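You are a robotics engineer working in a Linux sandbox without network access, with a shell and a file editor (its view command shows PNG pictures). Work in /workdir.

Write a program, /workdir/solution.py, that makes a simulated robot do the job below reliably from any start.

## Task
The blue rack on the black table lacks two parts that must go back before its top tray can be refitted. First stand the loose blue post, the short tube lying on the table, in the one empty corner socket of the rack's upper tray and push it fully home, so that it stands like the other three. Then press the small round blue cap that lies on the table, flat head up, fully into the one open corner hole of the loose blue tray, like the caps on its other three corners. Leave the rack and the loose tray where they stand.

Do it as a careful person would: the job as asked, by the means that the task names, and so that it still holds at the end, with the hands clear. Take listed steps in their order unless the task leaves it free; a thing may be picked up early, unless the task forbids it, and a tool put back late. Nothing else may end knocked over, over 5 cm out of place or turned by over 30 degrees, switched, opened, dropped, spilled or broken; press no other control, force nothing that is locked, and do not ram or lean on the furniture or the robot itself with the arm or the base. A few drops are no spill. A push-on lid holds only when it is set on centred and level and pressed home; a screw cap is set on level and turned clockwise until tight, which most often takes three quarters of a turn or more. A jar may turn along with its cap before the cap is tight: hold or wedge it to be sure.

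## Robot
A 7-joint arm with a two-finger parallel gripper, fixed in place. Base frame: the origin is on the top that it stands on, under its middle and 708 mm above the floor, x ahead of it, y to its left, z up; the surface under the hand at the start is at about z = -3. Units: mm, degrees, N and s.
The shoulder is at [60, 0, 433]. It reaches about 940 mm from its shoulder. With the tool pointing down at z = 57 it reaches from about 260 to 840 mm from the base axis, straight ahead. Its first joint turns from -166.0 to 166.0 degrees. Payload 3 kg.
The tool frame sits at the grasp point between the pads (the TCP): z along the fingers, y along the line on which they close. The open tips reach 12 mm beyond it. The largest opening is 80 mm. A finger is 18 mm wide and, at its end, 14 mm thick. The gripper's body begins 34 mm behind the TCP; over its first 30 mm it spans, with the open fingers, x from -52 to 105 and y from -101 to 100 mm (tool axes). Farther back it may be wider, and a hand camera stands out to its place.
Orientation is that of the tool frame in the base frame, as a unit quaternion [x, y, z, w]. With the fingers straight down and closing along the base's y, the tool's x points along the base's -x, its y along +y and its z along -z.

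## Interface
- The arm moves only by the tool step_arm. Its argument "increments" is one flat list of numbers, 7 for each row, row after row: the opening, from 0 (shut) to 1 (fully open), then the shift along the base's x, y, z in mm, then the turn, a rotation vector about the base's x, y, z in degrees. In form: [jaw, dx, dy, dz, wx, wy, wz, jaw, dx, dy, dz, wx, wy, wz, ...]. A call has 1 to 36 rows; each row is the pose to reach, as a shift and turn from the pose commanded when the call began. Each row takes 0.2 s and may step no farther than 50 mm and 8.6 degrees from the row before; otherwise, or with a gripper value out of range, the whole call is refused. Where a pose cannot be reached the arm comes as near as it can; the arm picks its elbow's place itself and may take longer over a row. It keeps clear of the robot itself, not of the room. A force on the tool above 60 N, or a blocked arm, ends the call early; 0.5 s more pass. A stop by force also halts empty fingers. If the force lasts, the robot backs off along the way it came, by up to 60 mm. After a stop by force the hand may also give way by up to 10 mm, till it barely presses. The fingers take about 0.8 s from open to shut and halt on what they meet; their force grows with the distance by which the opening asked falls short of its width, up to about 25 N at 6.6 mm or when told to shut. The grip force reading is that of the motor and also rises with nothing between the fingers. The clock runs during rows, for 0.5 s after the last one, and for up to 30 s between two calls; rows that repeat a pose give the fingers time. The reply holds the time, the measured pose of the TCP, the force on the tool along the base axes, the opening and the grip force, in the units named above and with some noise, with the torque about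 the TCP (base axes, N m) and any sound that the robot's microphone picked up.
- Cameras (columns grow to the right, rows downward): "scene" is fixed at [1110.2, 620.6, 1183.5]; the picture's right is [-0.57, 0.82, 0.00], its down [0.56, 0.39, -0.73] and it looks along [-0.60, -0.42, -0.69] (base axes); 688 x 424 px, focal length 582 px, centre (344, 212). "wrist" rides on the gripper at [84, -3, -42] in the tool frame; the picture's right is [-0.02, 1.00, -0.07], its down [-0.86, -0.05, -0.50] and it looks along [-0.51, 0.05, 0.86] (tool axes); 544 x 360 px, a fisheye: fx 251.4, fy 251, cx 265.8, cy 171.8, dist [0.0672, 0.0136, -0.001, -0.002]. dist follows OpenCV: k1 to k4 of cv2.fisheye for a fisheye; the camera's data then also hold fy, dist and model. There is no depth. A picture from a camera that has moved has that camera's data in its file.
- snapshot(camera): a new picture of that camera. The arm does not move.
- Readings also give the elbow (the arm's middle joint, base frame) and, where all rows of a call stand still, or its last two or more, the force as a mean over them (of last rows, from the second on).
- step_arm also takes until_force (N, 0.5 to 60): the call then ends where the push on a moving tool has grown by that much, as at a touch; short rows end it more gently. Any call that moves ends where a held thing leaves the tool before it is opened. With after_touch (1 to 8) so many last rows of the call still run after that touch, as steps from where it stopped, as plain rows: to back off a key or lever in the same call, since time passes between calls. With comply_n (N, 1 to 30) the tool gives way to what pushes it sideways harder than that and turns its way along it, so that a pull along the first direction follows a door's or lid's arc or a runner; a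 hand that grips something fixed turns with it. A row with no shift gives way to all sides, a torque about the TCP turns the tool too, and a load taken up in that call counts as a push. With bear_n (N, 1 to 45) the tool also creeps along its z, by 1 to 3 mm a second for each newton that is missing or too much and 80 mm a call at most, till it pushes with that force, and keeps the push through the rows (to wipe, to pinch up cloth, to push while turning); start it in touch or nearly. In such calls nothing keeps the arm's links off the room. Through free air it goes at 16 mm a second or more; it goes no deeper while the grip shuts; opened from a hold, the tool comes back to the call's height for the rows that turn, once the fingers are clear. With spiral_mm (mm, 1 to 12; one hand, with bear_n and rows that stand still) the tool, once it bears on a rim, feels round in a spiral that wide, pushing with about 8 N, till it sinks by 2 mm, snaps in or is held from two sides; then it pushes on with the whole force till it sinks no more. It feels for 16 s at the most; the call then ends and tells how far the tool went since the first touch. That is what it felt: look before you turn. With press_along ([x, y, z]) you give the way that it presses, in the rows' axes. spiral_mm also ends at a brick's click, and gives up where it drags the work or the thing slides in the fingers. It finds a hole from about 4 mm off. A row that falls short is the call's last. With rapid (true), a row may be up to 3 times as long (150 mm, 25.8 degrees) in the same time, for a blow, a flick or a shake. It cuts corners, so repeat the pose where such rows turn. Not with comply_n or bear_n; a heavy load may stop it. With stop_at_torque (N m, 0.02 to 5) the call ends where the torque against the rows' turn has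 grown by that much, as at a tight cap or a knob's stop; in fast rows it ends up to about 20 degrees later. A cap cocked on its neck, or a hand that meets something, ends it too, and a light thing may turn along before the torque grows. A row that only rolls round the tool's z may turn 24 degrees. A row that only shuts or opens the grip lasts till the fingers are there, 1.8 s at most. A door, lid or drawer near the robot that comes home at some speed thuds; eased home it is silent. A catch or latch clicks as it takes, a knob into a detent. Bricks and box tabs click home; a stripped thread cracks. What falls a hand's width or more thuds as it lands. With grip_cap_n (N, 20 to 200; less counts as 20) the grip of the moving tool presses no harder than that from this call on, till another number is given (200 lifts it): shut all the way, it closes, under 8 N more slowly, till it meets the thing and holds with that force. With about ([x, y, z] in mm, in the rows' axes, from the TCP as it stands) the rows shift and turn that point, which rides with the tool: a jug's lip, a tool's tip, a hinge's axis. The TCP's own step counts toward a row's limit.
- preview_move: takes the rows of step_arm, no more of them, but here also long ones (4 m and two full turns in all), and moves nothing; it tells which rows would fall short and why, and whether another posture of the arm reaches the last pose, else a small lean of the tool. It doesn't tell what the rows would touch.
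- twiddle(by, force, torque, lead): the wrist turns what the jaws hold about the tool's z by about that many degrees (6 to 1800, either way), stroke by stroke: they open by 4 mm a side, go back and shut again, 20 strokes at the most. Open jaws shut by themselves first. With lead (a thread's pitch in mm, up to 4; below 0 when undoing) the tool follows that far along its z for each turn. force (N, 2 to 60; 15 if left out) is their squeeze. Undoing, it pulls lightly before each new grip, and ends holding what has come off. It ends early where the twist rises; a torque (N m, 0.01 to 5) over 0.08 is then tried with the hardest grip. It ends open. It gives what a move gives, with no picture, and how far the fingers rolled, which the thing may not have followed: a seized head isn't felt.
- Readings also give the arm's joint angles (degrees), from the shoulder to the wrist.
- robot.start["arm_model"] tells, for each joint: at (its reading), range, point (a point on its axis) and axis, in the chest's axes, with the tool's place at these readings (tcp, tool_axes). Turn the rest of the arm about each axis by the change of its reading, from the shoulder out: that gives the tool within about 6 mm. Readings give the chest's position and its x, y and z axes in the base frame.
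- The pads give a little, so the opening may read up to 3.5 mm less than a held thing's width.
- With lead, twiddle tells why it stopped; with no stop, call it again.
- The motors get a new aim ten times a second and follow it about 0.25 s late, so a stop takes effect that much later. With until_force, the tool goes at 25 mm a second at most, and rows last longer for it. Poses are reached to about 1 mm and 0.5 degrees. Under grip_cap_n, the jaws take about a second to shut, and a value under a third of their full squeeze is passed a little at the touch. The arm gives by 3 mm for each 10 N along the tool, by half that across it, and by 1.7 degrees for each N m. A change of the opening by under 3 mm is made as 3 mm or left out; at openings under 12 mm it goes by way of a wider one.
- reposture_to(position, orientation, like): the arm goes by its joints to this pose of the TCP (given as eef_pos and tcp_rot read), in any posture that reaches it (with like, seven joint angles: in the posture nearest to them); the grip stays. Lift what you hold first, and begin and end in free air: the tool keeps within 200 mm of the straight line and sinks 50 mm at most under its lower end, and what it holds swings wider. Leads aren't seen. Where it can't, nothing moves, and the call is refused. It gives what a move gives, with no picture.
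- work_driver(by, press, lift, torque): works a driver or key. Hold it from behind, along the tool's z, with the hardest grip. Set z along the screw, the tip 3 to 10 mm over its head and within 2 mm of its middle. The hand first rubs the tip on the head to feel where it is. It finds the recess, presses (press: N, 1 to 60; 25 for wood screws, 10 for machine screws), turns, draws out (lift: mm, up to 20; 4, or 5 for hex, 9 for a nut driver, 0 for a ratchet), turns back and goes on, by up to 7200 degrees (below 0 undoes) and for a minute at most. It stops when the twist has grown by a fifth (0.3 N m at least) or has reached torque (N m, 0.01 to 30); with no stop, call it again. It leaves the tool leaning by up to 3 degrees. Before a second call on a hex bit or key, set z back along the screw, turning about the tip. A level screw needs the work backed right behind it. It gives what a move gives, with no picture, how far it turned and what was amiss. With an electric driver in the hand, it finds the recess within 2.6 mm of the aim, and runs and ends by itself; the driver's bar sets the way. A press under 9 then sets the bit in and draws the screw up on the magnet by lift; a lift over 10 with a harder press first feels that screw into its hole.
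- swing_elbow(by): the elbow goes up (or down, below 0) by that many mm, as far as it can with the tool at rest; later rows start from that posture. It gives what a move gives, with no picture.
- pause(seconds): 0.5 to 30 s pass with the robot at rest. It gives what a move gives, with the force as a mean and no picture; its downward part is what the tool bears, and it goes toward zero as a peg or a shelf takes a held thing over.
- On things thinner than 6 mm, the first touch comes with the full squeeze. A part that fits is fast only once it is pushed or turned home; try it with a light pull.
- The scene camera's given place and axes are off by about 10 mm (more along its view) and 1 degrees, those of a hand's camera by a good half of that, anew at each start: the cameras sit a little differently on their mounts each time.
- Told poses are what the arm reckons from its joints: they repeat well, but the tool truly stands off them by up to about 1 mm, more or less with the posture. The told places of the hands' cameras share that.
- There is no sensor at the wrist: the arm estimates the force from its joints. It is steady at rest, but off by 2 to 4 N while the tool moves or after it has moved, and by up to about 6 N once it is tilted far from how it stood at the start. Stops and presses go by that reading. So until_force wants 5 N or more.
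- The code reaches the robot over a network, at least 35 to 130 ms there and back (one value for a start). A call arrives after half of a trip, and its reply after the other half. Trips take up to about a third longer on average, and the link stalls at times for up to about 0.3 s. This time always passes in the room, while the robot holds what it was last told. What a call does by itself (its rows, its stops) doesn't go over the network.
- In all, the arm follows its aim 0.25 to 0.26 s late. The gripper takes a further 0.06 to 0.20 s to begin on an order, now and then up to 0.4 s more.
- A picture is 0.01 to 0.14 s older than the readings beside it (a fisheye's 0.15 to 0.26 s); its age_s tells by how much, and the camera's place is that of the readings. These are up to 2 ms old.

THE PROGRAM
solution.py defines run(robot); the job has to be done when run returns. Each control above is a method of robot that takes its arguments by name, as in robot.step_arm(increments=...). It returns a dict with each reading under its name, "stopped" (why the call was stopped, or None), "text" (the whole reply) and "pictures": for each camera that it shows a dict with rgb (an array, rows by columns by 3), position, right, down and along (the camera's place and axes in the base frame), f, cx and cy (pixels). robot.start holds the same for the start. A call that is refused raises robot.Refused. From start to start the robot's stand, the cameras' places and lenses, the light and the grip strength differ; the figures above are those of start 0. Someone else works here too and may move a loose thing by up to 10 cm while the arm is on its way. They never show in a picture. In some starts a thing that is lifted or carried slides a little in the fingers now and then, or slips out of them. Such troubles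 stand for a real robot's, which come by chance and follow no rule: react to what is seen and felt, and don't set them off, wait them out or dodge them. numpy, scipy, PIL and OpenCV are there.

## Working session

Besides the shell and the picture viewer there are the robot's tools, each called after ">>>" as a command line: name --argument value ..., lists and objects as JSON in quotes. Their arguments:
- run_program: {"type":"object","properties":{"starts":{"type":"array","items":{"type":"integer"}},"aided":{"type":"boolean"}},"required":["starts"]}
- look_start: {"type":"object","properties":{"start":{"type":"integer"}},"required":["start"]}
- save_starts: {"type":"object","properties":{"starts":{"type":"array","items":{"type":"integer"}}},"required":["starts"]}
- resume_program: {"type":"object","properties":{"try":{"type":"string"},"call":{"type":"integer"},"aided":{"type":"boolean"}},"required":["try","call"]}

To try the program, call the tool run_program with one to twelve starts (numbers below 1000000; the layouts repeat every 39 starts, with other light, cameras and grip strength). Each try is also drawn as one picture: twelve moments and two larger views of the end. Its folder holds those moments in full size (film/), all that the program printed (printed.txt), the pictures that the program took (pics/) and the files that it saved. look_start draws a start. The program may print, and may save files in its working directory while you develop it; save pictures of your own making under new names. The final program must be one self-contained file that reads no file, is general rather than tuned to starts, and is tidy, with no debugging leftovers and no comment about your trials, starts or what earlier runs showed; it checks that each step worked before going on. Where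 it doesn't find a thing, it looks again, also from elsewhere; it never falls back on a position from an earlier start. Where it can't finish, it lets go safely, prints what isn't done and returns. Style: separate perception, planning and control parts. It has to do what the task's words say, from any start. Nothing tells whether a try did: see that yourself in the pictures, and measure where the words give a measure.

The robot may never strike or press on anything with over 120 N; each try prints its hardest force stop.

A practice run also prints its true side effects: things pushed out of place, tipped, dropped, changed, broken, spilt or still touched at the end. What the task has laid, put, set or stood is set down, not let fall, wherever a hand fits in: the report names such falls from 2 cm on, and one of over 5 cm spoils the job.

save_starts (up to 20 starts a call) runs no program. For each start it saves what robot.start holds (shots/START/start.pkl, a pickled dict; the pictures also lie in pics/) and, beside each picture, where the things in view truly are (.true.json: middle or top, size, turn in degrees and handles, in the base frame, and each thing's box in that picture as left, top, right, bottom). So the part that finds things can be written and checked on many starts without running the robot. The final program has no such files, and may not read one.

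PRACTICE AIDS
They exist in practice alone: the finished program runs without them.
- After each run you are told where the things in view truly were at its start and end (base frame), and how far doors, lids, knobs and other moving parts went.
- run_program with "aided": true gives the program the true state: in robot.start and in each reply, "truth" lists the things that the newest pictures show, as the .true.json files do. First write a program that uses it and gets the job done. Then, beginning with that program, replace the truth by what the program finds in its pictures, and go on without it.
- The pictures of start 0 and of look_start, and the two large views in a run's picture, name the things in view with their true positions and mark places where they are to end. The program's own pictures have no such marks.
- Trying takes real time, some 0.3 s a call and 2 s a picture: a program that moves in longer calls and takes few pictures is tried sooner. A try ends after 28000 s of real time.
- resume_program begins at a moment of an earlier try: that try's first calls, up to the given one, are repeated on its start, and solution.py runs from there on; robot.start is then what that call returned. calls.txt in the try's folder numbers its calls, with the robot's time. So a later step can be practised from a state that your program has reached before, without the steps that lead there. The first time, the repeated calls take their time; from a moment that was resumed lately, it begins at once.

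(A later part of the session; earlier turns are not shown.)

```bash
cd /workdir && ls -la . src dev && cat dev/build.sh && wc -l src/*.py && grep -n "note(" src/*.py
```

```text
.:
total 108
drwxr-xr-x   9 agent agent  4096 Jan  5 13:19 .
drwxr-xr-x  22 root  root   4096 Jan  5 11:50 ..
drwxr-xr-x   2 agent agent  4096 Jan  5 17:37 __pycache__
drwxr-xr-x   3 agent agent  4096 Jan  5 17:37 dev
drwxr-xr-x   2 agent agent  4096 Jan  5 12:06 pics
drwxr-xr-x 109 agent agent  4096 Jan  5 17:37 runs
drwxr-xr-x  46 agent agent  4096 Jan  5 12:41 shots
-rw-r--r--   1 agent agent 72768 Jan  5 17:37 solution.py
drwxr-xr-x   2 agent agent  4096 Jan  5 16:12 src
drwxr-xr-x   3 agent agent  4096 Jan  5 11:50 start0

dev:
total 240
drwxr-xr-x 3 agent agent 4096 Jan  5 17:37 .
drwxr-xr-x 9 agent agent 4096 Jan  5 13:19 ..
-rwxr-xr-x 1 agent agent  257 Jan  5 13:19 build.sh
-rw-r--r-- 1 agent agent 3116 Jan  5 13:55 common.py
-rw-r--r-- 1 agent agent 1069 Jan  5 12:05 e1.py
-rw-r--r-- 1 agent agent 1241 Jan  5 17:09 e10.py
-rw-r--r-- 1 agent agent  996 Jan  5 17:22 e11.py
-rw-r--r-- 1 agent agent 1044 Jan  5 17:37 e12.py
-rw-r--r-- 1 agent agent  821 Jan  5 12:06 e2.py
-rw-r--r-- 1 agent agent 1517 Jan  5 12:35 e3.py
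-rw-r--r-- 1 agent agent 2176 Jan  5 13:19 e4.py
-rw-r--r-- 1 agent agent  757 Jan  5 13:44 e5.py
-rw-r--r-- 1 agent agent  975 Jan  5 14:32 e6.py
-rw-r--r-- 1 agent agent  992 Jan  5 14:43 e7.py
-rw-r--r-- 1 agent agent  876 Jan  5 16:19 e8.py
-rw-r--r-- 1 agent agent  355 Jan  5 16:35 e9.py
-rw-r--r-- 1 agent agent  349 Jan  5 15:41 ed.py
-rw-r--r-- 1 agent agent  751 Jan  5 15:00 fits.py
-rw-r--r-- 1 agent agent  971 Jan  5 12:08 kin.py
-rw-r--r-- 1 agent agent 2474 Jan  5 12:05 lib0.py
-rw-r--r-- 1 agent agent 2582 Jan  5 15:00 log.py
-rw-r--r-- 1 agent agent  772 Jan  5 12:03 mont.py
-rw-r--r-- 1 agent agent 3111 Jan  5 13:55 nom.pkl
-rw-r--r-- 1 agent agent  681 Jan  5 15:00 rep.py
-rw-r--r-- 1 agent agent 1024 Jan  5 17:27 sm.py
drwxr-xr-x 2 agent agent 4096 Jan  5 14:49 src_old
-rw-r--r-- 1 agent agent  903 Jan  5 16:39 stats.py
-rw-r--r-- 1 agent agent  788 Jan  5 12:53 t1.py
-rw-r--r-- 1 agent agent 1753 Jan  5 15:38 t10.py
-rw-r--r-- 1 agent agent 1213 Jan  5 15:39 t11.py
-rw-r--r-- 1 agent agent  824 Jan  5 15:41 t12.py
-rw-r--r-- 1 agent agent  530 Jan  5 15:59 t13.py
-rw-r--r-- 1 agent agent 1188 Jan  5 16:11 t14.py
-rw-r--r-- 1 agent agent  755 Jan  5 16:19 t15.py
-rw-r--r-- 1 agent agent 1113 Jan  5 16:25 t16.py
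-rw-r--r-- 1 agent agent 1030 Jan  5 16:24 t17.py
-rw-r--r-- 1 agent agent 1815 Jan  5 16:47 t18.py
-rw-r--r-- 1 agent agent  596 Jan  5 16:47 t19.py
-rw-r--r-- 1 agent agent  944 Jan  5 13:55 t2.py
-rw-r--r-- 1 agent agent 1101 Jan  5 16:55 t20.py
-rw-r--r-- 1 agent agent  760 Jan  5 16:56 t21.py
-rw-r--r-- 1 agent agent  901 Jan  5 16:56 t22.py
-rw-r--r-- 1 agent agent 1189 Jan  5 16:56 t23.py
-rw-r--r-- 1 agent agent  629 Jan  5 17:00 t24.py
-rw-r--r-- 1 agent agent 2458 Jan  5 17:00 t25.py
-rw-r--r-- 1 agent agent 1216 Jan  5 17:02 t26.py
-rw-r--r-- 1 agent agent 1258 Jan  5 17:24 t27.py
-rw-r--r-- 1 agent agent  966 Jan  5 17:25 t28.py
-rw-r--r-- 1 agent agent 1399 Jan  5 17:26 t29.py
-rw-r--r-- 1 agent agent 2789 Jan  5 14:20 t3.py
-rw-r--r-- 1 agent agent 1078 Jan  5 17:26 t30.py
-rw-r--r-- 1 agent agent  459 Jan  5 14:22 t4.py
-rw-r--r-- 1 agent agent 1458 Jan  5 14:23 t5.py
-rw-r--r-- 1 agent agent 1088 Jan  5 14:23 t6.py
-rw-r--r-- 1 agent agent  816 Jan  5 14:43 t7.py
-rw-r--r-- 1 agent agent 3320 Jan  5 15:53 t8.py
-rw-r--r-- 1 agent agent  823 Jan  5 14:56 t9.py
-rw-r--r-- 1 agent agent  510 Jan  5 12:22 tr.py
-rw-r--r-- 1 agent agent  521 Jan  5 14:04 v2.py
-rw-r--r-- 1 agent agent  365 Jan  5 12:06 view.py

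src:
total 84
drwxr-xr-x 2 agent agent  4096 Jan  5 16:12 .
drwxr-xr-x 9 agent agent  4096 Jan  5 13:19 ..
-rw-r--r-- 1 agent agent  3418 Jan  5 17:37 0_head.py
-rw-r--r-- 1 agent agent 10962 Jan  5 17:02 1_coarse.py
-rw-r--r-- 1 agent agent  7906 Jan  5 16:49 2_fine.py
-rw-r--r-- 1 agent agent  6112 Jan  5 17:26 2_parts.py
-rw-r--r-- 1 agent agent 15464 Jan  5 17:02 3_plan.py
-rw-r--r-- 1 agent agent  4842 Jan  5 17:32 4_control.py
-rw-r--r-- 1 agent agent 20438 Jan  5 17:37 5_job.py
#!/bin/bash
# usage: build.sh [job file] ; with the development wrapper
cd /workdir; cat src/0_head.py src/1_coarse.py $(ls src/2_*.py 2>/dev/null) src/3_*.py src/4_control.py "${@:-src/5_job.py}" dev/log.py > solution.py; python3 -m py_compile solution.py
  130 src/0_head.py
  250 src/1_coarse.py
  198 src/2_fine.py
  128 src/2_parts.py
  338 src/3_plan.py
  128 src/4_control.py
  452 src/5_job.py
 1624 total
src/2_parts.py:36:    note("holes", sorted([s for s, _ in scored])[::-1])
src/5_job.py:84:        note("shelves", [score for score, _ in fits])
src/5_job.py:100:                note("corner", edges.agreement(hole), shape=hole, edges=edges)
src/5_job.py:115:                note("socket", found[1].agreement(found[0]), shape=found[0], edges=found[1])
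src/5_job.py:120:        note("calibrated", self.mount, [edges.agreement(socket) for edges in sightings], shape=socket)
src/5_job.py:131:        note("find", name, likeness, shape=part)
src/5_job.py:139:                note("find", name, likeness, shape=part)
src/5_job.py:160:            note("pressed", excess, arm.reading["contact_force"], arm.heard_snap)
src/5_job.py:209:            note("post", likeness, edges.agreement(post), grip, shape=post, edges=edges)
src/5_job.py:233:        note("gauge", shift)
src/5_job.py:244:        note("held", edges.agreement(post), post.carried(arm.pose.inverse()), shape=post, edges=edges)
src/5_job.py:256:            note("peck", offset, mouth.position[2] - arm.height, arm.reading["contact_force"], arm.heard_snap)
src/5_job.py:329:            note("cap", likeness, edges.agreement(seen), shape=seen, edges=edges)
src/5_job.py:358:            note("hole", likeness, edges.agreement(boss), darkness, shape=boss, edges=edges)
src/5_job.py:368:        note("darkness", darkness)
src/5_job.py:382:        note("peck", level(arm.pose.position - mouth.position), mouth.position[2] - arm.height, arm.reading["contact_force"], arm.heard_snap)
```

```bash
cd /workdir && cat src/0_head.py src/1_coarse.py
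```

```text
"""Refit the blue rack's missing post and the loose tray's missing cap.

Perception finds the parts in pictures, planning chooses grasps and arm
postures, control moves the arm, and the job ties them together and checks
each step. Units are mm, degrees and N, in the robot's base frame.
"""
import copy
import heapq
from contextlib import suppress
from dataclasses import dataclass, replace
from functools import cached_property

import cv2
import numpy as np
from scipy.ndimage import gaussian_filter1d, map_coordinates
from scipy.optimize import least_squares, minimize
from scipy.spatial.transform import Rotation

# The parts.
CORNERS = np.array([[98.0, 150.0], [-98.0, 150.0], [-98.0, -150.0], [98.0, -150.0]])
TRAY_HEIGHT = 70.0
RACK_HEIGHT = 238.0
BOSS_RADIUS = 13.0
TUBE_RADIUS = 12.0
HOLE_RADIUS = 10.0
SOCKET_DEPTH = 14.0
POST_LENGTH = 126.0
POST_RADIUS = 9.9
POST_BAND = 11.0
CAP_RADIUS = 11.9
CAP_HEIGHT = 10.4
CAP_HEAD = 2.4
CAP_LEAD_IN = 4.0

# The robot and its table.
TABLE_GUESS = -3.0
TIP_REACH = 12.0
FINGER_HALF_WIDTH = 9.0
MAX_GAP = 80.0

# The way of working.
ATTEMPTS = 5
SAFE_ROOM = 35.0
GRASP_GAP = 44.0
POST_GRIPS = (64.0, 72.0, 56.0, 48.0)
CAP_STICK_OUT = 0.8
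TOUCH_FORCE = 6.0
PRESS_FORCES = (44.0, 54.0)
POST_TOLERANCE = 2.2
CAP_TOLERANCE = 1.2
PART_LIKENESS = 0.5
OPEN_DARKNESS = 0.6

UP = np.array([0.0, 0.0, 1.0])


class Setback(Exception):
    """A step did not work; the job may look again and repeat it."""


class Collision(Setback):
    """The arm met something where there should have been free room."""


# --------------------------------------------------------------------------
# Geometry
# --------------------------------------------------------------------------

def unit(vectors):
    vectors = np.asarray(vectors, float)
    return vectors / np.maximum(np.linalg.norm(vectors, axis=-1, keepdims=True), 1e-9)


def level(vector):
    return np.asarray(vector, float) * [1.0, 1.0, 0.0]


def at_height(point, z):
    return np.array([point[0], point[1], z])


def heading(angle):
    return np.array([np.cos(np.radians(angle)), np.sin(np.radians(angle)), 0.0])


def bearing(vector):
    return np.degrees(np.arctan2(vector[1], vector[0]))


def rotation(rotvec):
    return Rotation.from_rotvec(rotvec, degrees=True).as_matrix()


def rotvec(matrix):
    return Rotation.from_matrix(matrix).as_rotvec(degrees=True)


def angle_between(a, b):
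    return np.degrees(np.arccos(np.clip(unit(a) @ unit(b), -1.0, 1.0)))


def hand_axes(side, lean=0.0):
    """Tool axes, fingers down, camera toward the bearing `side` and raised by `lean`."""
    across = heading(side - 90.0)
    return rotation(across * lean) @ np.column_stack([heading(side), across, -UP])


@dataclass
class Pose:
    position: np.ndarray
    axes: np.ndarray

    def to_base(self, points):
        return np.asarray(points) @ self.axes.T + self.position

    def to_local(self, points):
        return (np.asarray(points) - self.position) @ self.axes

    def shifted(self, shift):
        return Pose(self.position + shift, self.axes)

    def inverse(self):
        return Pose(self.to_local(np.zeros(3)), self.axes.T)

    def lines_up_with(self, other):
        """Whether the other pose lies nearly plumb over or under this one, turned alike."""
        return (np.linalg.norm(level(self.position - other.position)) < 12
                and np.linalg.norm(rotvec(self.axes @ other.axes.T)) < 8)


# --------------------------------------------------------------------------
# Perception: cameras
# --------------------------------------------------------------------------

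def blue_excess(red, green, blue):
    """How far blue exceeds red, where the hue is nearer to blue than to green."""
    hue = (blue - red) / (np.maximum(green - red, 0) + 4)
    return (blue - red) * np.clip((hue - 0.6) / 0.3, 0, 1)


def blueness(rgb):
    """How much each pixel looks like the blue plastic, from 0 to 1."""
    red, green, blue = cv2.split(cv2.GaussianBlur(rgb, (0, 0), 0.7))
    strength = blue_excess(red, green, blue) / (blue + red + 60)
    typical = max(np.percentile(strength, 98), 0.3)
    return np.clip((strength / typical - 0.25) / 0.4, 0, 1).astype(np.float32)


class View:
    """A picture with its lens and the pose of its camera."""

    def __init__(self, picture):
        self.rgb = np.asarray(picture["rgb"], np.float32)
        self.blue = blueness(self.rgb)
        self.focal = np.array([picture["f"], picture.get("fy", picture["f"])])
        self.centre = np.array([picture["cx"], picture["cy"]])
        self.dist = picture["dist"] if picture.get("model") == "fisheye" else None
        axes = np.column_stack([picture["right"], picture["down"], picture["along"]])
        self.told = self.pose = Pose(np.asarray(picture["position"], float), axes)
        self.fingers = []

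    @property
    def eye(self):
        return self.pose.position

    def mounted(self, mount):
        """This view with a shift and a turn (camera axes) added to its told pose."""
        view = copy.copy(self)
        view.pose = Pose(self.told.to_base(mount[:3]), self.told.axes @ rotation(mount[3:]))
        return view

    def project(self, points):
        local = self.pose.to_local(points)
        if self.dist is None:
            scale = 1.0 / np.maximum(local[..., 2], 1.0)
        else:
            aside = np.maximum(np.hypot(local[..., 0], local[..., 1]), 1e-9)
            angle = np.minimum(np.arctan2(aside, local[..., 2]), 1.5)
            scale = angle * np.polyval([*self.dist[::-1], 1.0], angle ** 2) / aside
        return local[..., :2] * scale[..., None] * self.focal + self.centre

    def shows(self, pixels, margin=2):
        size = np.array(self.blue.shape[::-1])
        inside = np.all((pixels >= margin) & (pixels <= size - 1 - margin), axis=-1)
        if self.dist is not None:
            inside &= np.linalg.norm((pixels - self.centre) / self.focal, axis=-1) < 1.12
        return inside

    def sample(self, image, points):
        """The values of `image` where the points appear; NaN outside the picture."""
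        pixels = self.project(points)
        return np.where(self.shows(pixels), interpolate(image, pixels), np.nan)

    def cast(self, points, z):
        """Where the sight lines through the points meet the height z."""
        sight = np.asarray(points) - self.eye
        return self.eye + sight * (z - self.eye[2]) / np.minimum(sight[..., 2:], -1.0)


def interpolate(image, pixels):
    return map_coordinates(image, [pixels[..., 1], pixels[..., 0]], order=1, mode="nearest")


class Plan:
    """A view redrawn to scale on a level square."""

    def __init__(self, view, middle, reach, cell):
        steps = np.arange(-reach, reach + cell / 2, cell)
        x, y = np.meshgrid(steps, steps)
        self.view, self.cell, self.z = view, cell, middle[2]
        self.points = np.dstack([x, y, np.zeros_like(x)]) + middle
        blue = view.sample(view.blue, self.points)
        self.seen = np.isfinite(blue).astype(np.float32)
        self.blue = np.nan_to_num(blue).astype(np.float32)

    def distance(self, point):
        return np.linalg.norm(self.points - point, axis=-1)

    def light(self):
        """The logarithm of each cell's brightness in green and blue."""
        brightness = self.view.sample(self.view.rgb[..., 1:].sum(axis=2), self.points)
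        return np.log(np.nan_to_num(brightness) + 30)

    def without_pale(self):
        """Count glare and the white arm, which may both hide blue, as hardly seen."""
        pale = self.view.sample(self.view.rgb.min(axis=2), self.points) > 95
        self.seen[pale & (self.blue < 0.7)] = 0.1
        return self

    def with_glare(self):
        """Count as blue what glare has paled, and what it has whitened right beside blue."""
        if self.seen.any():
            rgb = np.nan_to_num([self.view.sample(image, self.points)
                                 for image in cv2.split(self.view.rgb)]) + 10
            cast = np.median((rgb / rgb.mean(axis=0))[:, self.seen > 0], axis=1)
            tint = np.clip((blue_excess(*rgb / cast[:, None, None]) - 15) / 35, 0, 1)
            blue = np.maximum(self.blue, tint, dtype=np.float32)
            beside = cv2.dilate(blue, (np.hypot(*self.stencil(5.0)) <= 5).astype(np.uint8))
            self.blue = np.where(rgb[2] > 190, beside, blue)
        return self

    def silhouette(self, solids):
        """The cells that some convex solids (point sets) hide from the camera."""
        mask = np.zeros(self.blue.shape, np.uint8)
        for solid in solids:
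            cells = (self.view.cast(solid, self.z) - self.points[0, 0])[:, :2] / self.cell
            hull = cv2.convexHull(np.round(cells * 16).astype(np.int32))
            cv2.fillConvexPoly(mask, hull, 255, cv2.LINE_AA, 4)
        return mask.astype(np.float32) / 255

    def stencil(self, reach, yaw=0.0):
        """Coordinates of a small square of cells, in axes turned by `yaw`."""
        count = int(np.ceil(reach / self.cell))
        x, y = np.meshgrid(*[np.arange(-count, count + 1) * self.cell] * 2)
        cos, sin, _ = heading(yaw)
        return x * cos + y * sin, y * cos - x * sin

    def mean_blue(self, stencil, unseen):
        """Mean blueness under a stencil laid on each cell; unseen cells count as `unseen`."""
        image = self.blue * self.seen + unseen * (1 - self.seen)
        kernel = stencil.astype(np.float32) / max(stencil.sum(), 1e-6)
        return cv2.filter2D(image, -1, kernel, borderType=cv2.BORDER_REPLICATE)

    def peak(self, scores):
        index = np.unravel_index(np.argmax(scores), scores.shape)
        return scores[index], self.points[index[-2:]], index[0]


# --------------------------------------------------------------------------
# Perception: the rack and the loose tray
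# --------------------------------------------------------------------------

@dataclass
class Shelf:
    """The loose tray or the rack: the middle of its top rim, its turn and its height."""
    top: np.ndarray
    yaw: float
    height: float

    @property
    def frame(self):
        return Pose(self.top, rotation(UP * self.yaw))

    def corners(self, inset=0.0, drop=0.0):
        flat = CORNERS - np.sign(CORNERS) * inset
        return self.frame.to_base(np.column_stack([flat, np.full(4, -drop)]))

    def corner_at(self, point):
        return int(np.argmin(np.linalg.norm(self.corners() - point, axis=1)))

    def outward(self, corner):
        """The bearing in which a corner points."""
        return self.yaw + bearing(np.sign(CORNERS[corner]))

    def pinned(self, corner, place):
        """This shelf, shifted on the table so that a corner stands at a measured place."""
        return replace(self, top=self.top + level(place - self.corners()[corner]))

    def solids(self):
        drops = (0.0, RACK_HEIGHT - TRAY_HEIGHT) if self.height > TRAY_HEIGHT else (0.0,)
        basins = [np.vstack([self.corners(-6, drop), self.corners(10, drop + 50)])
                  for drop in drops]
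        return basins + [column(corner, -self.height, 9.0) for corner in self.corners()]


def column(end, rise, radius):
    ring = end + radius * np.array([heading(angle) for angle in range(0, 360, 45)])
    return np.vstack([ring, ring + UP * rise])


def outline_weights(plan, shelf):
    """Weights for a shelf's silhouette and for the band around it."""
    mask = plan.silhouette(shelf.solids())
    band = mask - cv2.GaussianBlur(mask, (0, 0), 14.0 / plan.cell)
    return 0.1 * mask + np.maximum(band, 0), np.maximum(-band, 0)


def outline_score(plan, shelf):
    """How blue a shelf's silhouette is, less how blue the band around it is."""
    def mean(weights):
        seen = weights * plan.seen
        doubt = 0.2 * (weights.sum() - seen.sum()) + 1e-3
        return ((seen * plan.blue).sum() + 0.5 * doubt) / (seen.sum() + doubt)

    inside, around = outline_weights(plan, shelf)
    return mean(inside) - mean(around)


def fit_shelf(view, guess, cell):
    """Shift and turn a guess until its silhouette fits; returns the score and the shelf."""
    plan = Plan(view, guess.top, 450.0, cell).without_pale()

    def moved(change):
        return replace(guess, top=guess.top + level(change), yaw=guess.yaw + change[2] / 3)

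    best = minimize(lambda change: -outline_score(plan, moved(change)), np.zeros(3),
                    method="Nelder-Mead",
                    options={"initial_simplex": np.vstack([np.zeros(3), 25 * np.eye(3)]),
                             "xatol": cell / 6, "fatol": 1e-3, "maxfev": 120})
    return -best.fun, moved(best.x)


def search_shelf(view, near, height, radius, yaws=range(0, 180, 10)):
    """The score and pose of the best shelf whose top lies around `near`."""
    plan = Plan(view, near, 450.0 + radius, 10.0).without_pale()
    scores = []
    for yaw in yaws:
        inside, around = outline_weights(plan, Shelf(near, yaw, height))
        scores.append(plan.mean_blue(inside, 0.6) - plan.mean_blue(around, 0.4))
    _, top, turn = plan.peak(np.array(scores) - (plan.distance(near) > radius))
    return fit_shelf(view, Shelf(top, yaws[turn], height), 7.0)


def shelf_candidates(view, table, height):
    """Scored matches for a shelf of that height within the arm's reach."""
    spots = [np.array([x, y, table + height])
             for x in range(0, 900, 280) for y in range(-700, 701, 280)]
    return [search_shelf(view, spot, height, 200.0) for spot in spots
            if np.hypot(*spot[:2]) < 950 and view.shows(view.project(spot), margin=-100)]


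def find_shelves(view, table):
    """The rack and the loose tray that best explain a picture, or None."""
    trays = shelf_candidates(view, table, TRAY_HEIGHT)
    pairs = [(rack_score + tray_score, rack, tray)
             for rack_score, rack in shelf_candidates(view, table, RACK_HEIGHT)
             for tray_score, tray in trays
             if min(rack_score, tray_score) > 0.52 and stand_apart(view, rack, tray)]
    if not pairs:
        return None
    _, rack, tray = max(pairs, key=lambda pair: pair[0])
    return fit_shelf(view, rack, 3.0)[1], fit_shelf(view, tray, 3.0)[1]


def stand_apart(view, rack, tray):
    """False where both matches lie on the same blue patch."""
    tiers = view.cast([rack.top, at_height(rack.top, tray.top[2])], tray.top[2])
    return np.linalg.norm(tiers - tray.top, axis=1).min() > 2 * CORNERS[0, 0]
```

```bash
cd /workdir && cat src/2_fine.py src/2_parts.py src/4_control.py
```

```text
# --------------------------------------------------------------------------
# Perception: exact outlines
#
# A shape gives points on its outline as seen from an eye, with the outline's
# tangents and outward directions there, and a copy of itself changed by a few
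# numbers. Its edges are looked for across that outline and then fitted.
# --------------------------------------------------------------------------

def ring_directions(first, second, angles):
    angles = np.radians(angles)[:, None]
    return (np.cos(angles) * first + np.sin(angles) * second,
            np.cos(angles) * second - np.sin(angles) * first)


class Shape:
    """A blue thing before a background that is not blue."""

    @staticmethod
    def edge_strength(slope, blue_slope, rough):
        return -100 * blue_slope if rough else slope[0] - slope[2]


class Circle(Shape):
    """A level circle, of which the arc between two bearings shows well."""

    def outline(self, eye):
        out, along = ring_directions(heading(0), heading(90), np.linspace(*self.arc(eye), 31))
        return self.centre + self.radius * out, along, out

    def shifted(self, shift):
        return replace(self, centre=self.centre + shift)

    def changed(self, by):
        return replace(self.shifted(by[:3]), radius=self.radius + by[3])


@dataclass
class Hole(Circle):
    """A corner hole's mouth. Only its outer arc is round: the rims cut into the rest."""
    centre: np.ndarray
    outward: float
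    radius: float = HOLE_RADIUS

    def arc(self, eye):
        return self.outward - 100, self.outward + 100

    @staticmethod
    def edge_strength(slope, blue_slope, rough):
        return slope[1] + slope[2]


@dataclass
class Boss(Circle):
    """The outside of the loose tray's thin corner tube, as seen from over the tray."""
    centre: np.ndarray
    outward: float
    radius: float = TUBE_RADIUS

    def arc(self, eye):
        aside = (bearing(self.centre - eye) - self.outward + 180) % 360 - 180
        return self.outward + max(aside, 0) - 100, self.outward + min(aside, 0) + 100


@dataclass
class Cap(Circle):
    """The cap's head, by the middle of its top. Its far edge stands out against the table."""
    centre: np.ndarray
    radius: float = CAP_RADIUS

    def arc(self, eye):
        far = bearing(self.centre - eye)
        return far - 100, far + 100


@dataclass
class Post(Shape):
    """A post, by the middle of its foot and the direction to its head. Its ends have matt bands."""
    foot: np.ndarray
    axis: np.ndarray
    radius: float = POST_RADIUS
    shown: float = POST_LENGTH

    @property
    def centre(self):
        return self.foot + self.axis * POST_LENGTH / 2

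    @property
    def head(self):
        return self.foot + self.axis * POST_LENGTH

    def reversed(self):
        return replace(self, foot=self.head, axis=-self.axis)

    def carried(self, pose):
        return replace(self, foot=pose.to_base(self.foot), axis=pose.axes @ self.axis)

    def outline(self, eye):
        offset = eye - self.foot
        height = offset @ self.axis
        offset = offset - height * self.axis
        front = unit(offset)
        side = np.cross(self.axis, front)
        graze = np.degrees(np.arccos(min(self.radius / np.linalg.norm(offset), 1.0)))
        stations = self.foot + np.outer(np.linspace(3, self.shown - 3, 24), self.axis)
        parts = [(stations + self.radius * out, self.axis, out)
                 for out in ring_directions(front, side, [-graze, graze])[0]]
        rings = [(self.foot, -self.axis, height < 0),
                 (self.foot + POST_BAND * self.axis, -self.axis, False),
                 (self.head, self.axis, height > POST_LENGTH)]
        for middle, facing, open_to_eye in rings[:2 if self.shown < POST_LENGTH else 3]:
            out, along = ring_directions(front, side, np.linspace(-50, 50, 9) + 180 * open_to_eye)
            parts.append((middle + self.radius * out, along, facing))
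        return [np.vstack(arrays) for arrays in zip(*(np.broadcast_arrays(*p) for p in parts))]

    def shifted(self, shift):
        return replace(self, foot=self.foot + shift)

    def changed(self, by):
        return replace(self.shifted(by[:3]), radius=self.radius + by[3],
                       axis=unit(self.axis + by[4:] / POST_LENGTH))


class HeldPost(Post):
    """From close by, the post's flanks mirror the room, so its edges may have any colour."""

    @staticmethod
    def edge_strength(slope, blue_slope, rough):
        return np.linalg.norm(slope, axis=0)


class Edges:
    """The strongest edge across each point of a shape's outline, within `reach` pixels."""

    def __init__(self, view, shape, reach):
        self.view, self.eye = view, view.eye
        points, along, out = shape.outline(self.eye)
        pixels = view.project(points)
        normals = unit(view.project(points + 0.1 * along) - pixels)[:, ::-1] * [1, -1]
        leaving = view.project(points + 0.1 * out) - pixels
        self.normals = normals * np.where(np.sum(normals * leaving, axis=1) < 0, -1, 1)[:, None]
        offsets = np.arange(-reach - 2, reach + 2.01, 0.125)
        lines = pixels[:, None] + offsets[:, None] * self.normals[:, None]
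        profiles = np.array([interpolate(image, lines)
                             for image in (*cv2.split(view.rgb), view.blue)])
        slopes = 8 * gaussian_filter1d(profiles, 6.0, order=1, axis=-1, mode="nearest")
        strength = shape.edge_strength(slopes[:3], slopes[3], reach > 3)[:, 16:-16]
        best = strength.argmax(axis=1)
        self.pixels = lines[np.arange(len(best)), best + 16]
        self.found = ((best > 0) & (best < strength.shape[1] - 1) & (strength.max(axis=1) > 2.5)
                      & view.shows(self.pixels))

    def errors(self, shape, view=None):
        """How many pixels a shape's outline lies from the edges that were found."""
        pixels = (view or self.view).project(shape.outline(self.eye)[0])
        return np.sum((pixels - self.pixels) * self.normals, axis=1)[self.found]

    def agreement(self, shape, pixels=0.8):
        """The share of the outline that lies on an edge."""
        return np.sum(abs(self.errors(shape)) < pixels) / len(self.found)


def soften(errors, scale):
    """Errors whose squares grow only slowly beyond `scale`, so that stray edges count little."""
    return np.sign(errors) * np.sqrt(np.log1p((errors / scale) ** 2))


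def track(view, shape, freedom, reaches=(6, 2.5, 2)):
    """Fit a shape to one picture; the rows of `freedom` are the likely changes of its numbers."""
    freedom = np.asarray(freedom, float)
    amounts = np.zeros(len(freedom))
    for reach in reaches:
        edges = Edges(view, shape.changed(amounts @ freedom), reach)
        for scale in (reach / 2, max(reach / 8, 0.4)):
            amounts = least_squares(lambda x: np.concatenate(
                [soften(edges.errors(shape.changed(x @ freedom)), scale), x]), amounts, ftol=1e-4).x
    return shape.changed(amounts @ freedom), edges


def best_track(view, guess, freedom, trials):
    """The best of several fits, each begun with its own shift of the guess and its own reaches."""
    fits = [track(view, guess.shifted(shift), freedom, reaches) for shift, reaches in trials]
    return max(fits, key=lambda fit: fit[1].agreement(fit[0], 1.2)
               - np.linalg.norm(fit[0].centre - guess.centre) / 300)


def calibrate(sightings, shape):
    """The hand camera's true mount and a shape's place, from its edges in several views."""
    spread = np.array([5.0, 5.0, 5.0, 0.5, 0.5, 0.5, 15.0, 15.0, 5.0, 1.0])

    def residuals(x):
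        errors = [edges.errors(shape.changed(x[6:]), edges.view.mounted(x[:6]))
                  for edges in sightings]
        return np.concatenate([soften(np.concatenate(errors), 2.0) / 2, x / spread])

    x = least_squares(residuals, np.zeros(10)).x
    return x[:6], shape.changed(x[6:])


# --------------------------------------------------------------------------
# Perception: the open holes and the loose parts
# --------------------------------------------------------------------------

def sectors(x, y, inner, outer):
    """Stencils for the eighths of a ring."""
    radius, sector = np.hypot(x, y), np.floor(np.arctan2(y, x) / np.pi * 4) % 8
    return [(radius > inner) & (radius < outer) & (sector == k) for k in range(8)]


def spot_holes(view, guess, reach):
    """The likeness and place of up to three dark discs with lighter rims near a guess."""
    plan = Plan(view, guess.centre, reach + 20.0, 0.7)
    light = plan.light()
    x, y = plan.stencil(BOSS_RADIUS)

    def means(inner, outer):
        return np.array([cv2.filter2D(light, -1, sector / sector.sum())
                         for sector in sectors(x, y, inner, outer)])

    steps = means(HOLE_RADIUS + 0.5, BOSS_RADIUS) - means(HOLE_RADIUS - 4.5, HOLE_RADIUS - 1)
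    likeness = np.sort(steps, axis=0)[:4].mean(axis=0) * (plan.distance(guess.centre) < reach)
    for _ in range(3):
        score, centre, _ = plan.peak(likeness)
        if score > 0.12:
            yield score, replace(guess, centre=centre)
        likeness[plan.distance(centre) < HOLE_RADIUS] = 0


def locate_hole(view, guesses, reach):
    """The place and edges of the clearest round hole near some guesses, or None."""
    fits = [(likeness, *track(view, spot, np.diag([3.0, 3.0, 0.0, 0.3]), (4, 2)))
            for guess in guesses for likeness, spot in spot_holes(view, guess, reach)]
    scored = [(likeness * edges.agreement(hole) ** 2, (hole, edges))
              for likeness, hole, edges in fits if edges.agreement(hole) > 0.6]
    note("holes", sorted([s for s, _ in scored])[::-1])
    return max(scored, key=lambda pair: pair[0])[1] if scored else None


def corner_darkness(view, corner):
    """How much darker a shelf's corner is in its middle than on its rim; 0 where it is hidden."""
    plan = Plan(view, corner, TUBE_RADIUS, 0.5)
    light, radius = plan.light(), plan.distance(corner)
    if not plan.seen.all() or plan.silhouette(view.fingers)[radius < TUBE_RADIUS].any():
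        return 0.0
    return (np.percentile(light[radius < TUBE_RADIUS], 85)
            - np.percentile(light[radius < HOLE_RADIUS - 2], 15))


def locate_boss(view, guess, reach):
    """The likeness, place and edges of the tray's corner tube near a guess."""
    plan = Plan(view, guess.centre, reach + 32.0, 0.7)
    x, y = plan.stencil(30, guess.outward - 45)
    radius, beyond_rims = np.hypot(x, y), np.maximum(x, y) - 5
    outside = np.minimum(radius - guess.radius, beyond_rims)
    ring = (radius > 8) & (radius < 30)
    likeness = plan.mean_blue(ring & (outside < 0), 0.0) - plan.mean_blue(ring & (outside > 0), 1.0)
    score, centre, _ = plan.peak(likeness)
    trials = [(0, (6, 2.5, 2))]
    trials += [(out * unit(level(centre - view.eye)), (3, 2.5, 2)) for out in (0, 1.5, 3)]
    freedom = np.diag([3.0, 3.0, 0.0, 0.2])
    return score, *best_track(view, replace(guess, centre=centre), freedom, trials)


def table_plan(view, middle, reach, covers):
    """A plan of the table around a spot, less what the solids `covers` hide."""
    plan = Plan(view, middle, reach, max(reach / 150, 1.0))
    plan.seen *= cv2.GaussianBlur(plan.silhouette(covers), (0, 0), 4.0 / plan.cell) < 0.1
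    plan.seen *= plan.distance(middle) < reach - plan.cell
    return plan.with_glare()


def spot_post(view, near, reach, covers):
    """The likeness and place of the best post lying around a spot on the table."""
    plan = table_plan(view, near + UP * POST_RADIUS, reach + POST_LENGTH / 2, covers)
    yaws = np.arange(0.0, 180.0, 4.0)
    scores = []
    for yaw in yaws:
        x, y = plan.stencil(POST_LENGTH / 2 + 20, yaw)
        outside = np.maximum(abs(x) - POST_LENGTH / 2, abs(y) - POST_RADIUS)
        flanks = [plan.mean_blue((outside > 2) & (outside < 12) & side, 0.2)
                  for side in (y >= 0, y <= 0)]
        scores.append(plan.mean_blue(outside < -1, 0.3) - np.maximum(*flanks))
    score, centre, turn = plan.peak(np.array(scores))
    axis, sight = heading(yaws[turn]), centre - view.eye
    parallax = POST_RADIUS * np.clip(sight @ axis, -POST_LENGTH / 2, POST_LENGTH / 2) / -sight[2]
    return score, Post(centre - axis * (POST_LENGTH / 2 + parallax), axis)


def spot_cap(view, near, reach, covers):
    """The likeness and place of the best cap lying around a spot on the table."""
    plan = table_plan(view, near + UP * CAP_HEIGHT, reach + 30, covers)
    x, y = plan.stencil(2 * CAP_RADIUS)
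    inside = [plan.mean_blue(part, 0.0) for part in sectors(x, y, 0, CAP_RADIUS - 1)]
    around = [plan.mean_blue(part, 0.3) for part in sectors(x, y, CAP_RADIUS + 3, 2 * CAP_RADIUS)]
    likeness = np.sort(inside, axis=0)[:4].mean(axis=0) - np.sort(around, axis=0)[-2:].mean(axis=0)
    score, centre, _ = plan.peak(likeness)
    return score, Cap(centre)


def fit_cap(view, guess):
    return track(view, guess, np.diag([4.0, 4.0, 0.0, 0.3]), (8, 4, 2.5, 2))


def post_freedom(shifts, tilts, radius=0.0):
    """Rows for `track` that shift a post's foot, swing its head and change its radius."""
    return ([[*shift, 0, 0, 0, 0] for shift in shifts] + [[0, 0, 0, 0, *tilt] for tilt in tilts]
            + [[0, 0, 0, radius, 0, 0, 0]])


def fit_lying_post(view, guess):
    if (view.eye - guess.centre) @ guess.axis > 0:
        guess = guess.reversed()
    across = np.cross(UP, guess.axis)
    freedom = post_freedom([5 * guess.axis, 5 * across], [8 * across], 0.5)
    trials = [(slide * guess.axis, (10, 5, 2.5, 2)) for slide in (0, -7, 7)]
    return best_track(view, guess, freedom, trials)


def fit_held_post(view, guess, tool):
    """The fingers let a post slide and swing only in the plane of their pads."""
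    x, y, z = tool.axes.T
    freedom = post_freedom([8 * x, y, 5 * z], [8 * np.cross(y, guess.axis), y])
    trials = [(0, (3, 2)), (0, (8, 3, 2))]
    trials += [(slide * guess.axis, (20, 8, 3, 2)) for slide in range(-15, 16, 5)]
    return best_track(view, guess, freedom, trials)


# --------------------------------------------------------------------------
# Control
# --------------------------------------------------------------------------

class Arm:
    """Moves the robot and keeps its last reading."""

    MAX_ROWS = 36

    def __init__(self, robot):
        self.robot = robot
        self.reading = robot.start
        self.kinematics = Kinematics(robot.start)
        self.opening = MAX_GAP

    @property
    def pose(self):
        return Pose(np.array(self.reading["eef_pos"], float),
                    Rotation.from_quat(self.reading["tcp_rot"]).as_matrix())

    @property
    def joints(self):
        return np.array(self.reading["joint angles"], float)

    @property
    def gap(self):
        return self.reading["finger_gap"]

    @property
    def height(self):
        return self.reading["eef_pos"][2]

    @property
    def push(self):
        return self.reading["contact_force"][2]

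    @property
    def holds_something(self):
        return self.opening == 0 and self.gap > 4

    @property
    def heard_snap(self):
        return any(line.startswith("heard") and "snap" in line
                   for line in self.reading["text"].splitlines())

    def check_free_run(self):
        stopped = self.reading["stopped"]
        if stopped and "left the tool" in stopped:
            raise Setback("the part slipped out of the fingers")
        if stopped:
            raise Collision(f"the arm met something ({stopped})")

    def step(self, shift, turn=(0.0, 0.0, 0.0), stride=20.0, rest=0, **options):
        """Shift and turn the tool in even rows, then rest; tells why it was stopped, if it was."""
        change = np.concatenate([shift, turn])
        left = max(1, int(np.ceil(max(np.linalg.norm(shift) / stride, np.linalg.norm(turn) / 6))))
        change = change / left
        while left:
            count = min(left, self.MAX_ROWS - rest)
            left -= count
            steps = list(range(1, count + 1)) + [count] * (0 if left else rest)
            rows = [[self.opening / MAX_GAP, *(change * step)] for step in steps]
            try:
                self.reading = self.robot.step_arm(increments=np.ravel(rows).tolist(), **options)
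            except self.robot.Refused as refusal:
                raise Setback(f"a move was refused ({refusal})") from refusal
            if self.reading["stopped"]:
                break
        return self.reading["stopped"]

    def move(self, goal, stride=20.0, **options):
        """Go straight to a pose through free air."""
        here = self.pose
        self.step(goal.position - here.position, rotvec(goal.axes @ here.axes.T), stride, **options)
        self.check_free_run()
        if np.linalg.norm(goal.position - self.pose.position) > 10:
            raise Setback("the arm fell short of a pose")

    def settle(self, goal, tolerance=0.6):
        """Go to a pose and correct what the arm misses it by."""
        for _ in range(3):
            self.move(goal, rest=1)
            if np.linalg.norm(level(goal.position - self.pose.position)) < tolerance:
                break

    def rise(self, distance):
        self.step(UP * distance)
        self.check_free_run()

    def swing(self, stop, splits=2):
        """Go to a stop by the joints; where that is refused, in shorter legs or straight."""
        try:
            self.reading = self.robot.reposture_to(
                position=stop.pose.position.tolist(), like=stop.joints.tolist(),
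                orientation=Rotation.from_matrix(stop.pose.axes).as_quat().tolist())
        except self.robot.Refused:
            if splits:
                joints = (self.joints + stop.joints) / 2
                self.swing(Stop(self.kinematics.forward(joints)[0], joints), splits - 1)
                self.swing(stop, splits - 1)
            else:
                self.move(stop.pose)
        self.check_free_run()

    def set_gap(self, gap):
        if gap != self.opening:
            self.opening = gap
            self.step(np.zeros(3))

    def feel_down(self, distance, force, stride=1.0):
        """Sink until the push has grown by `force`; tells whether it did."""
        stride = max(stride, distance / (self.MAX_ROWS - 1))
        return bool(self.step(-UP * distance, stride=stride, until_force=force))

    def sink(self, height, force):
        """Sink to a height, unless the push grows by `force` before."""
        limit = self.push + force
        for _ in range(4):
            stopped = self.feel_down(self.height - height + 0.5, force)
            if stopped or self.height <= height or self.push > limit:
                break

    def picture(self, camera):
        """A picture taken with the arm at rest."""
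        self.reading = self.robot.pause(seconds=0.5)
        return self.robot.snapshot(camera=camera)["pictures"][camera]
```

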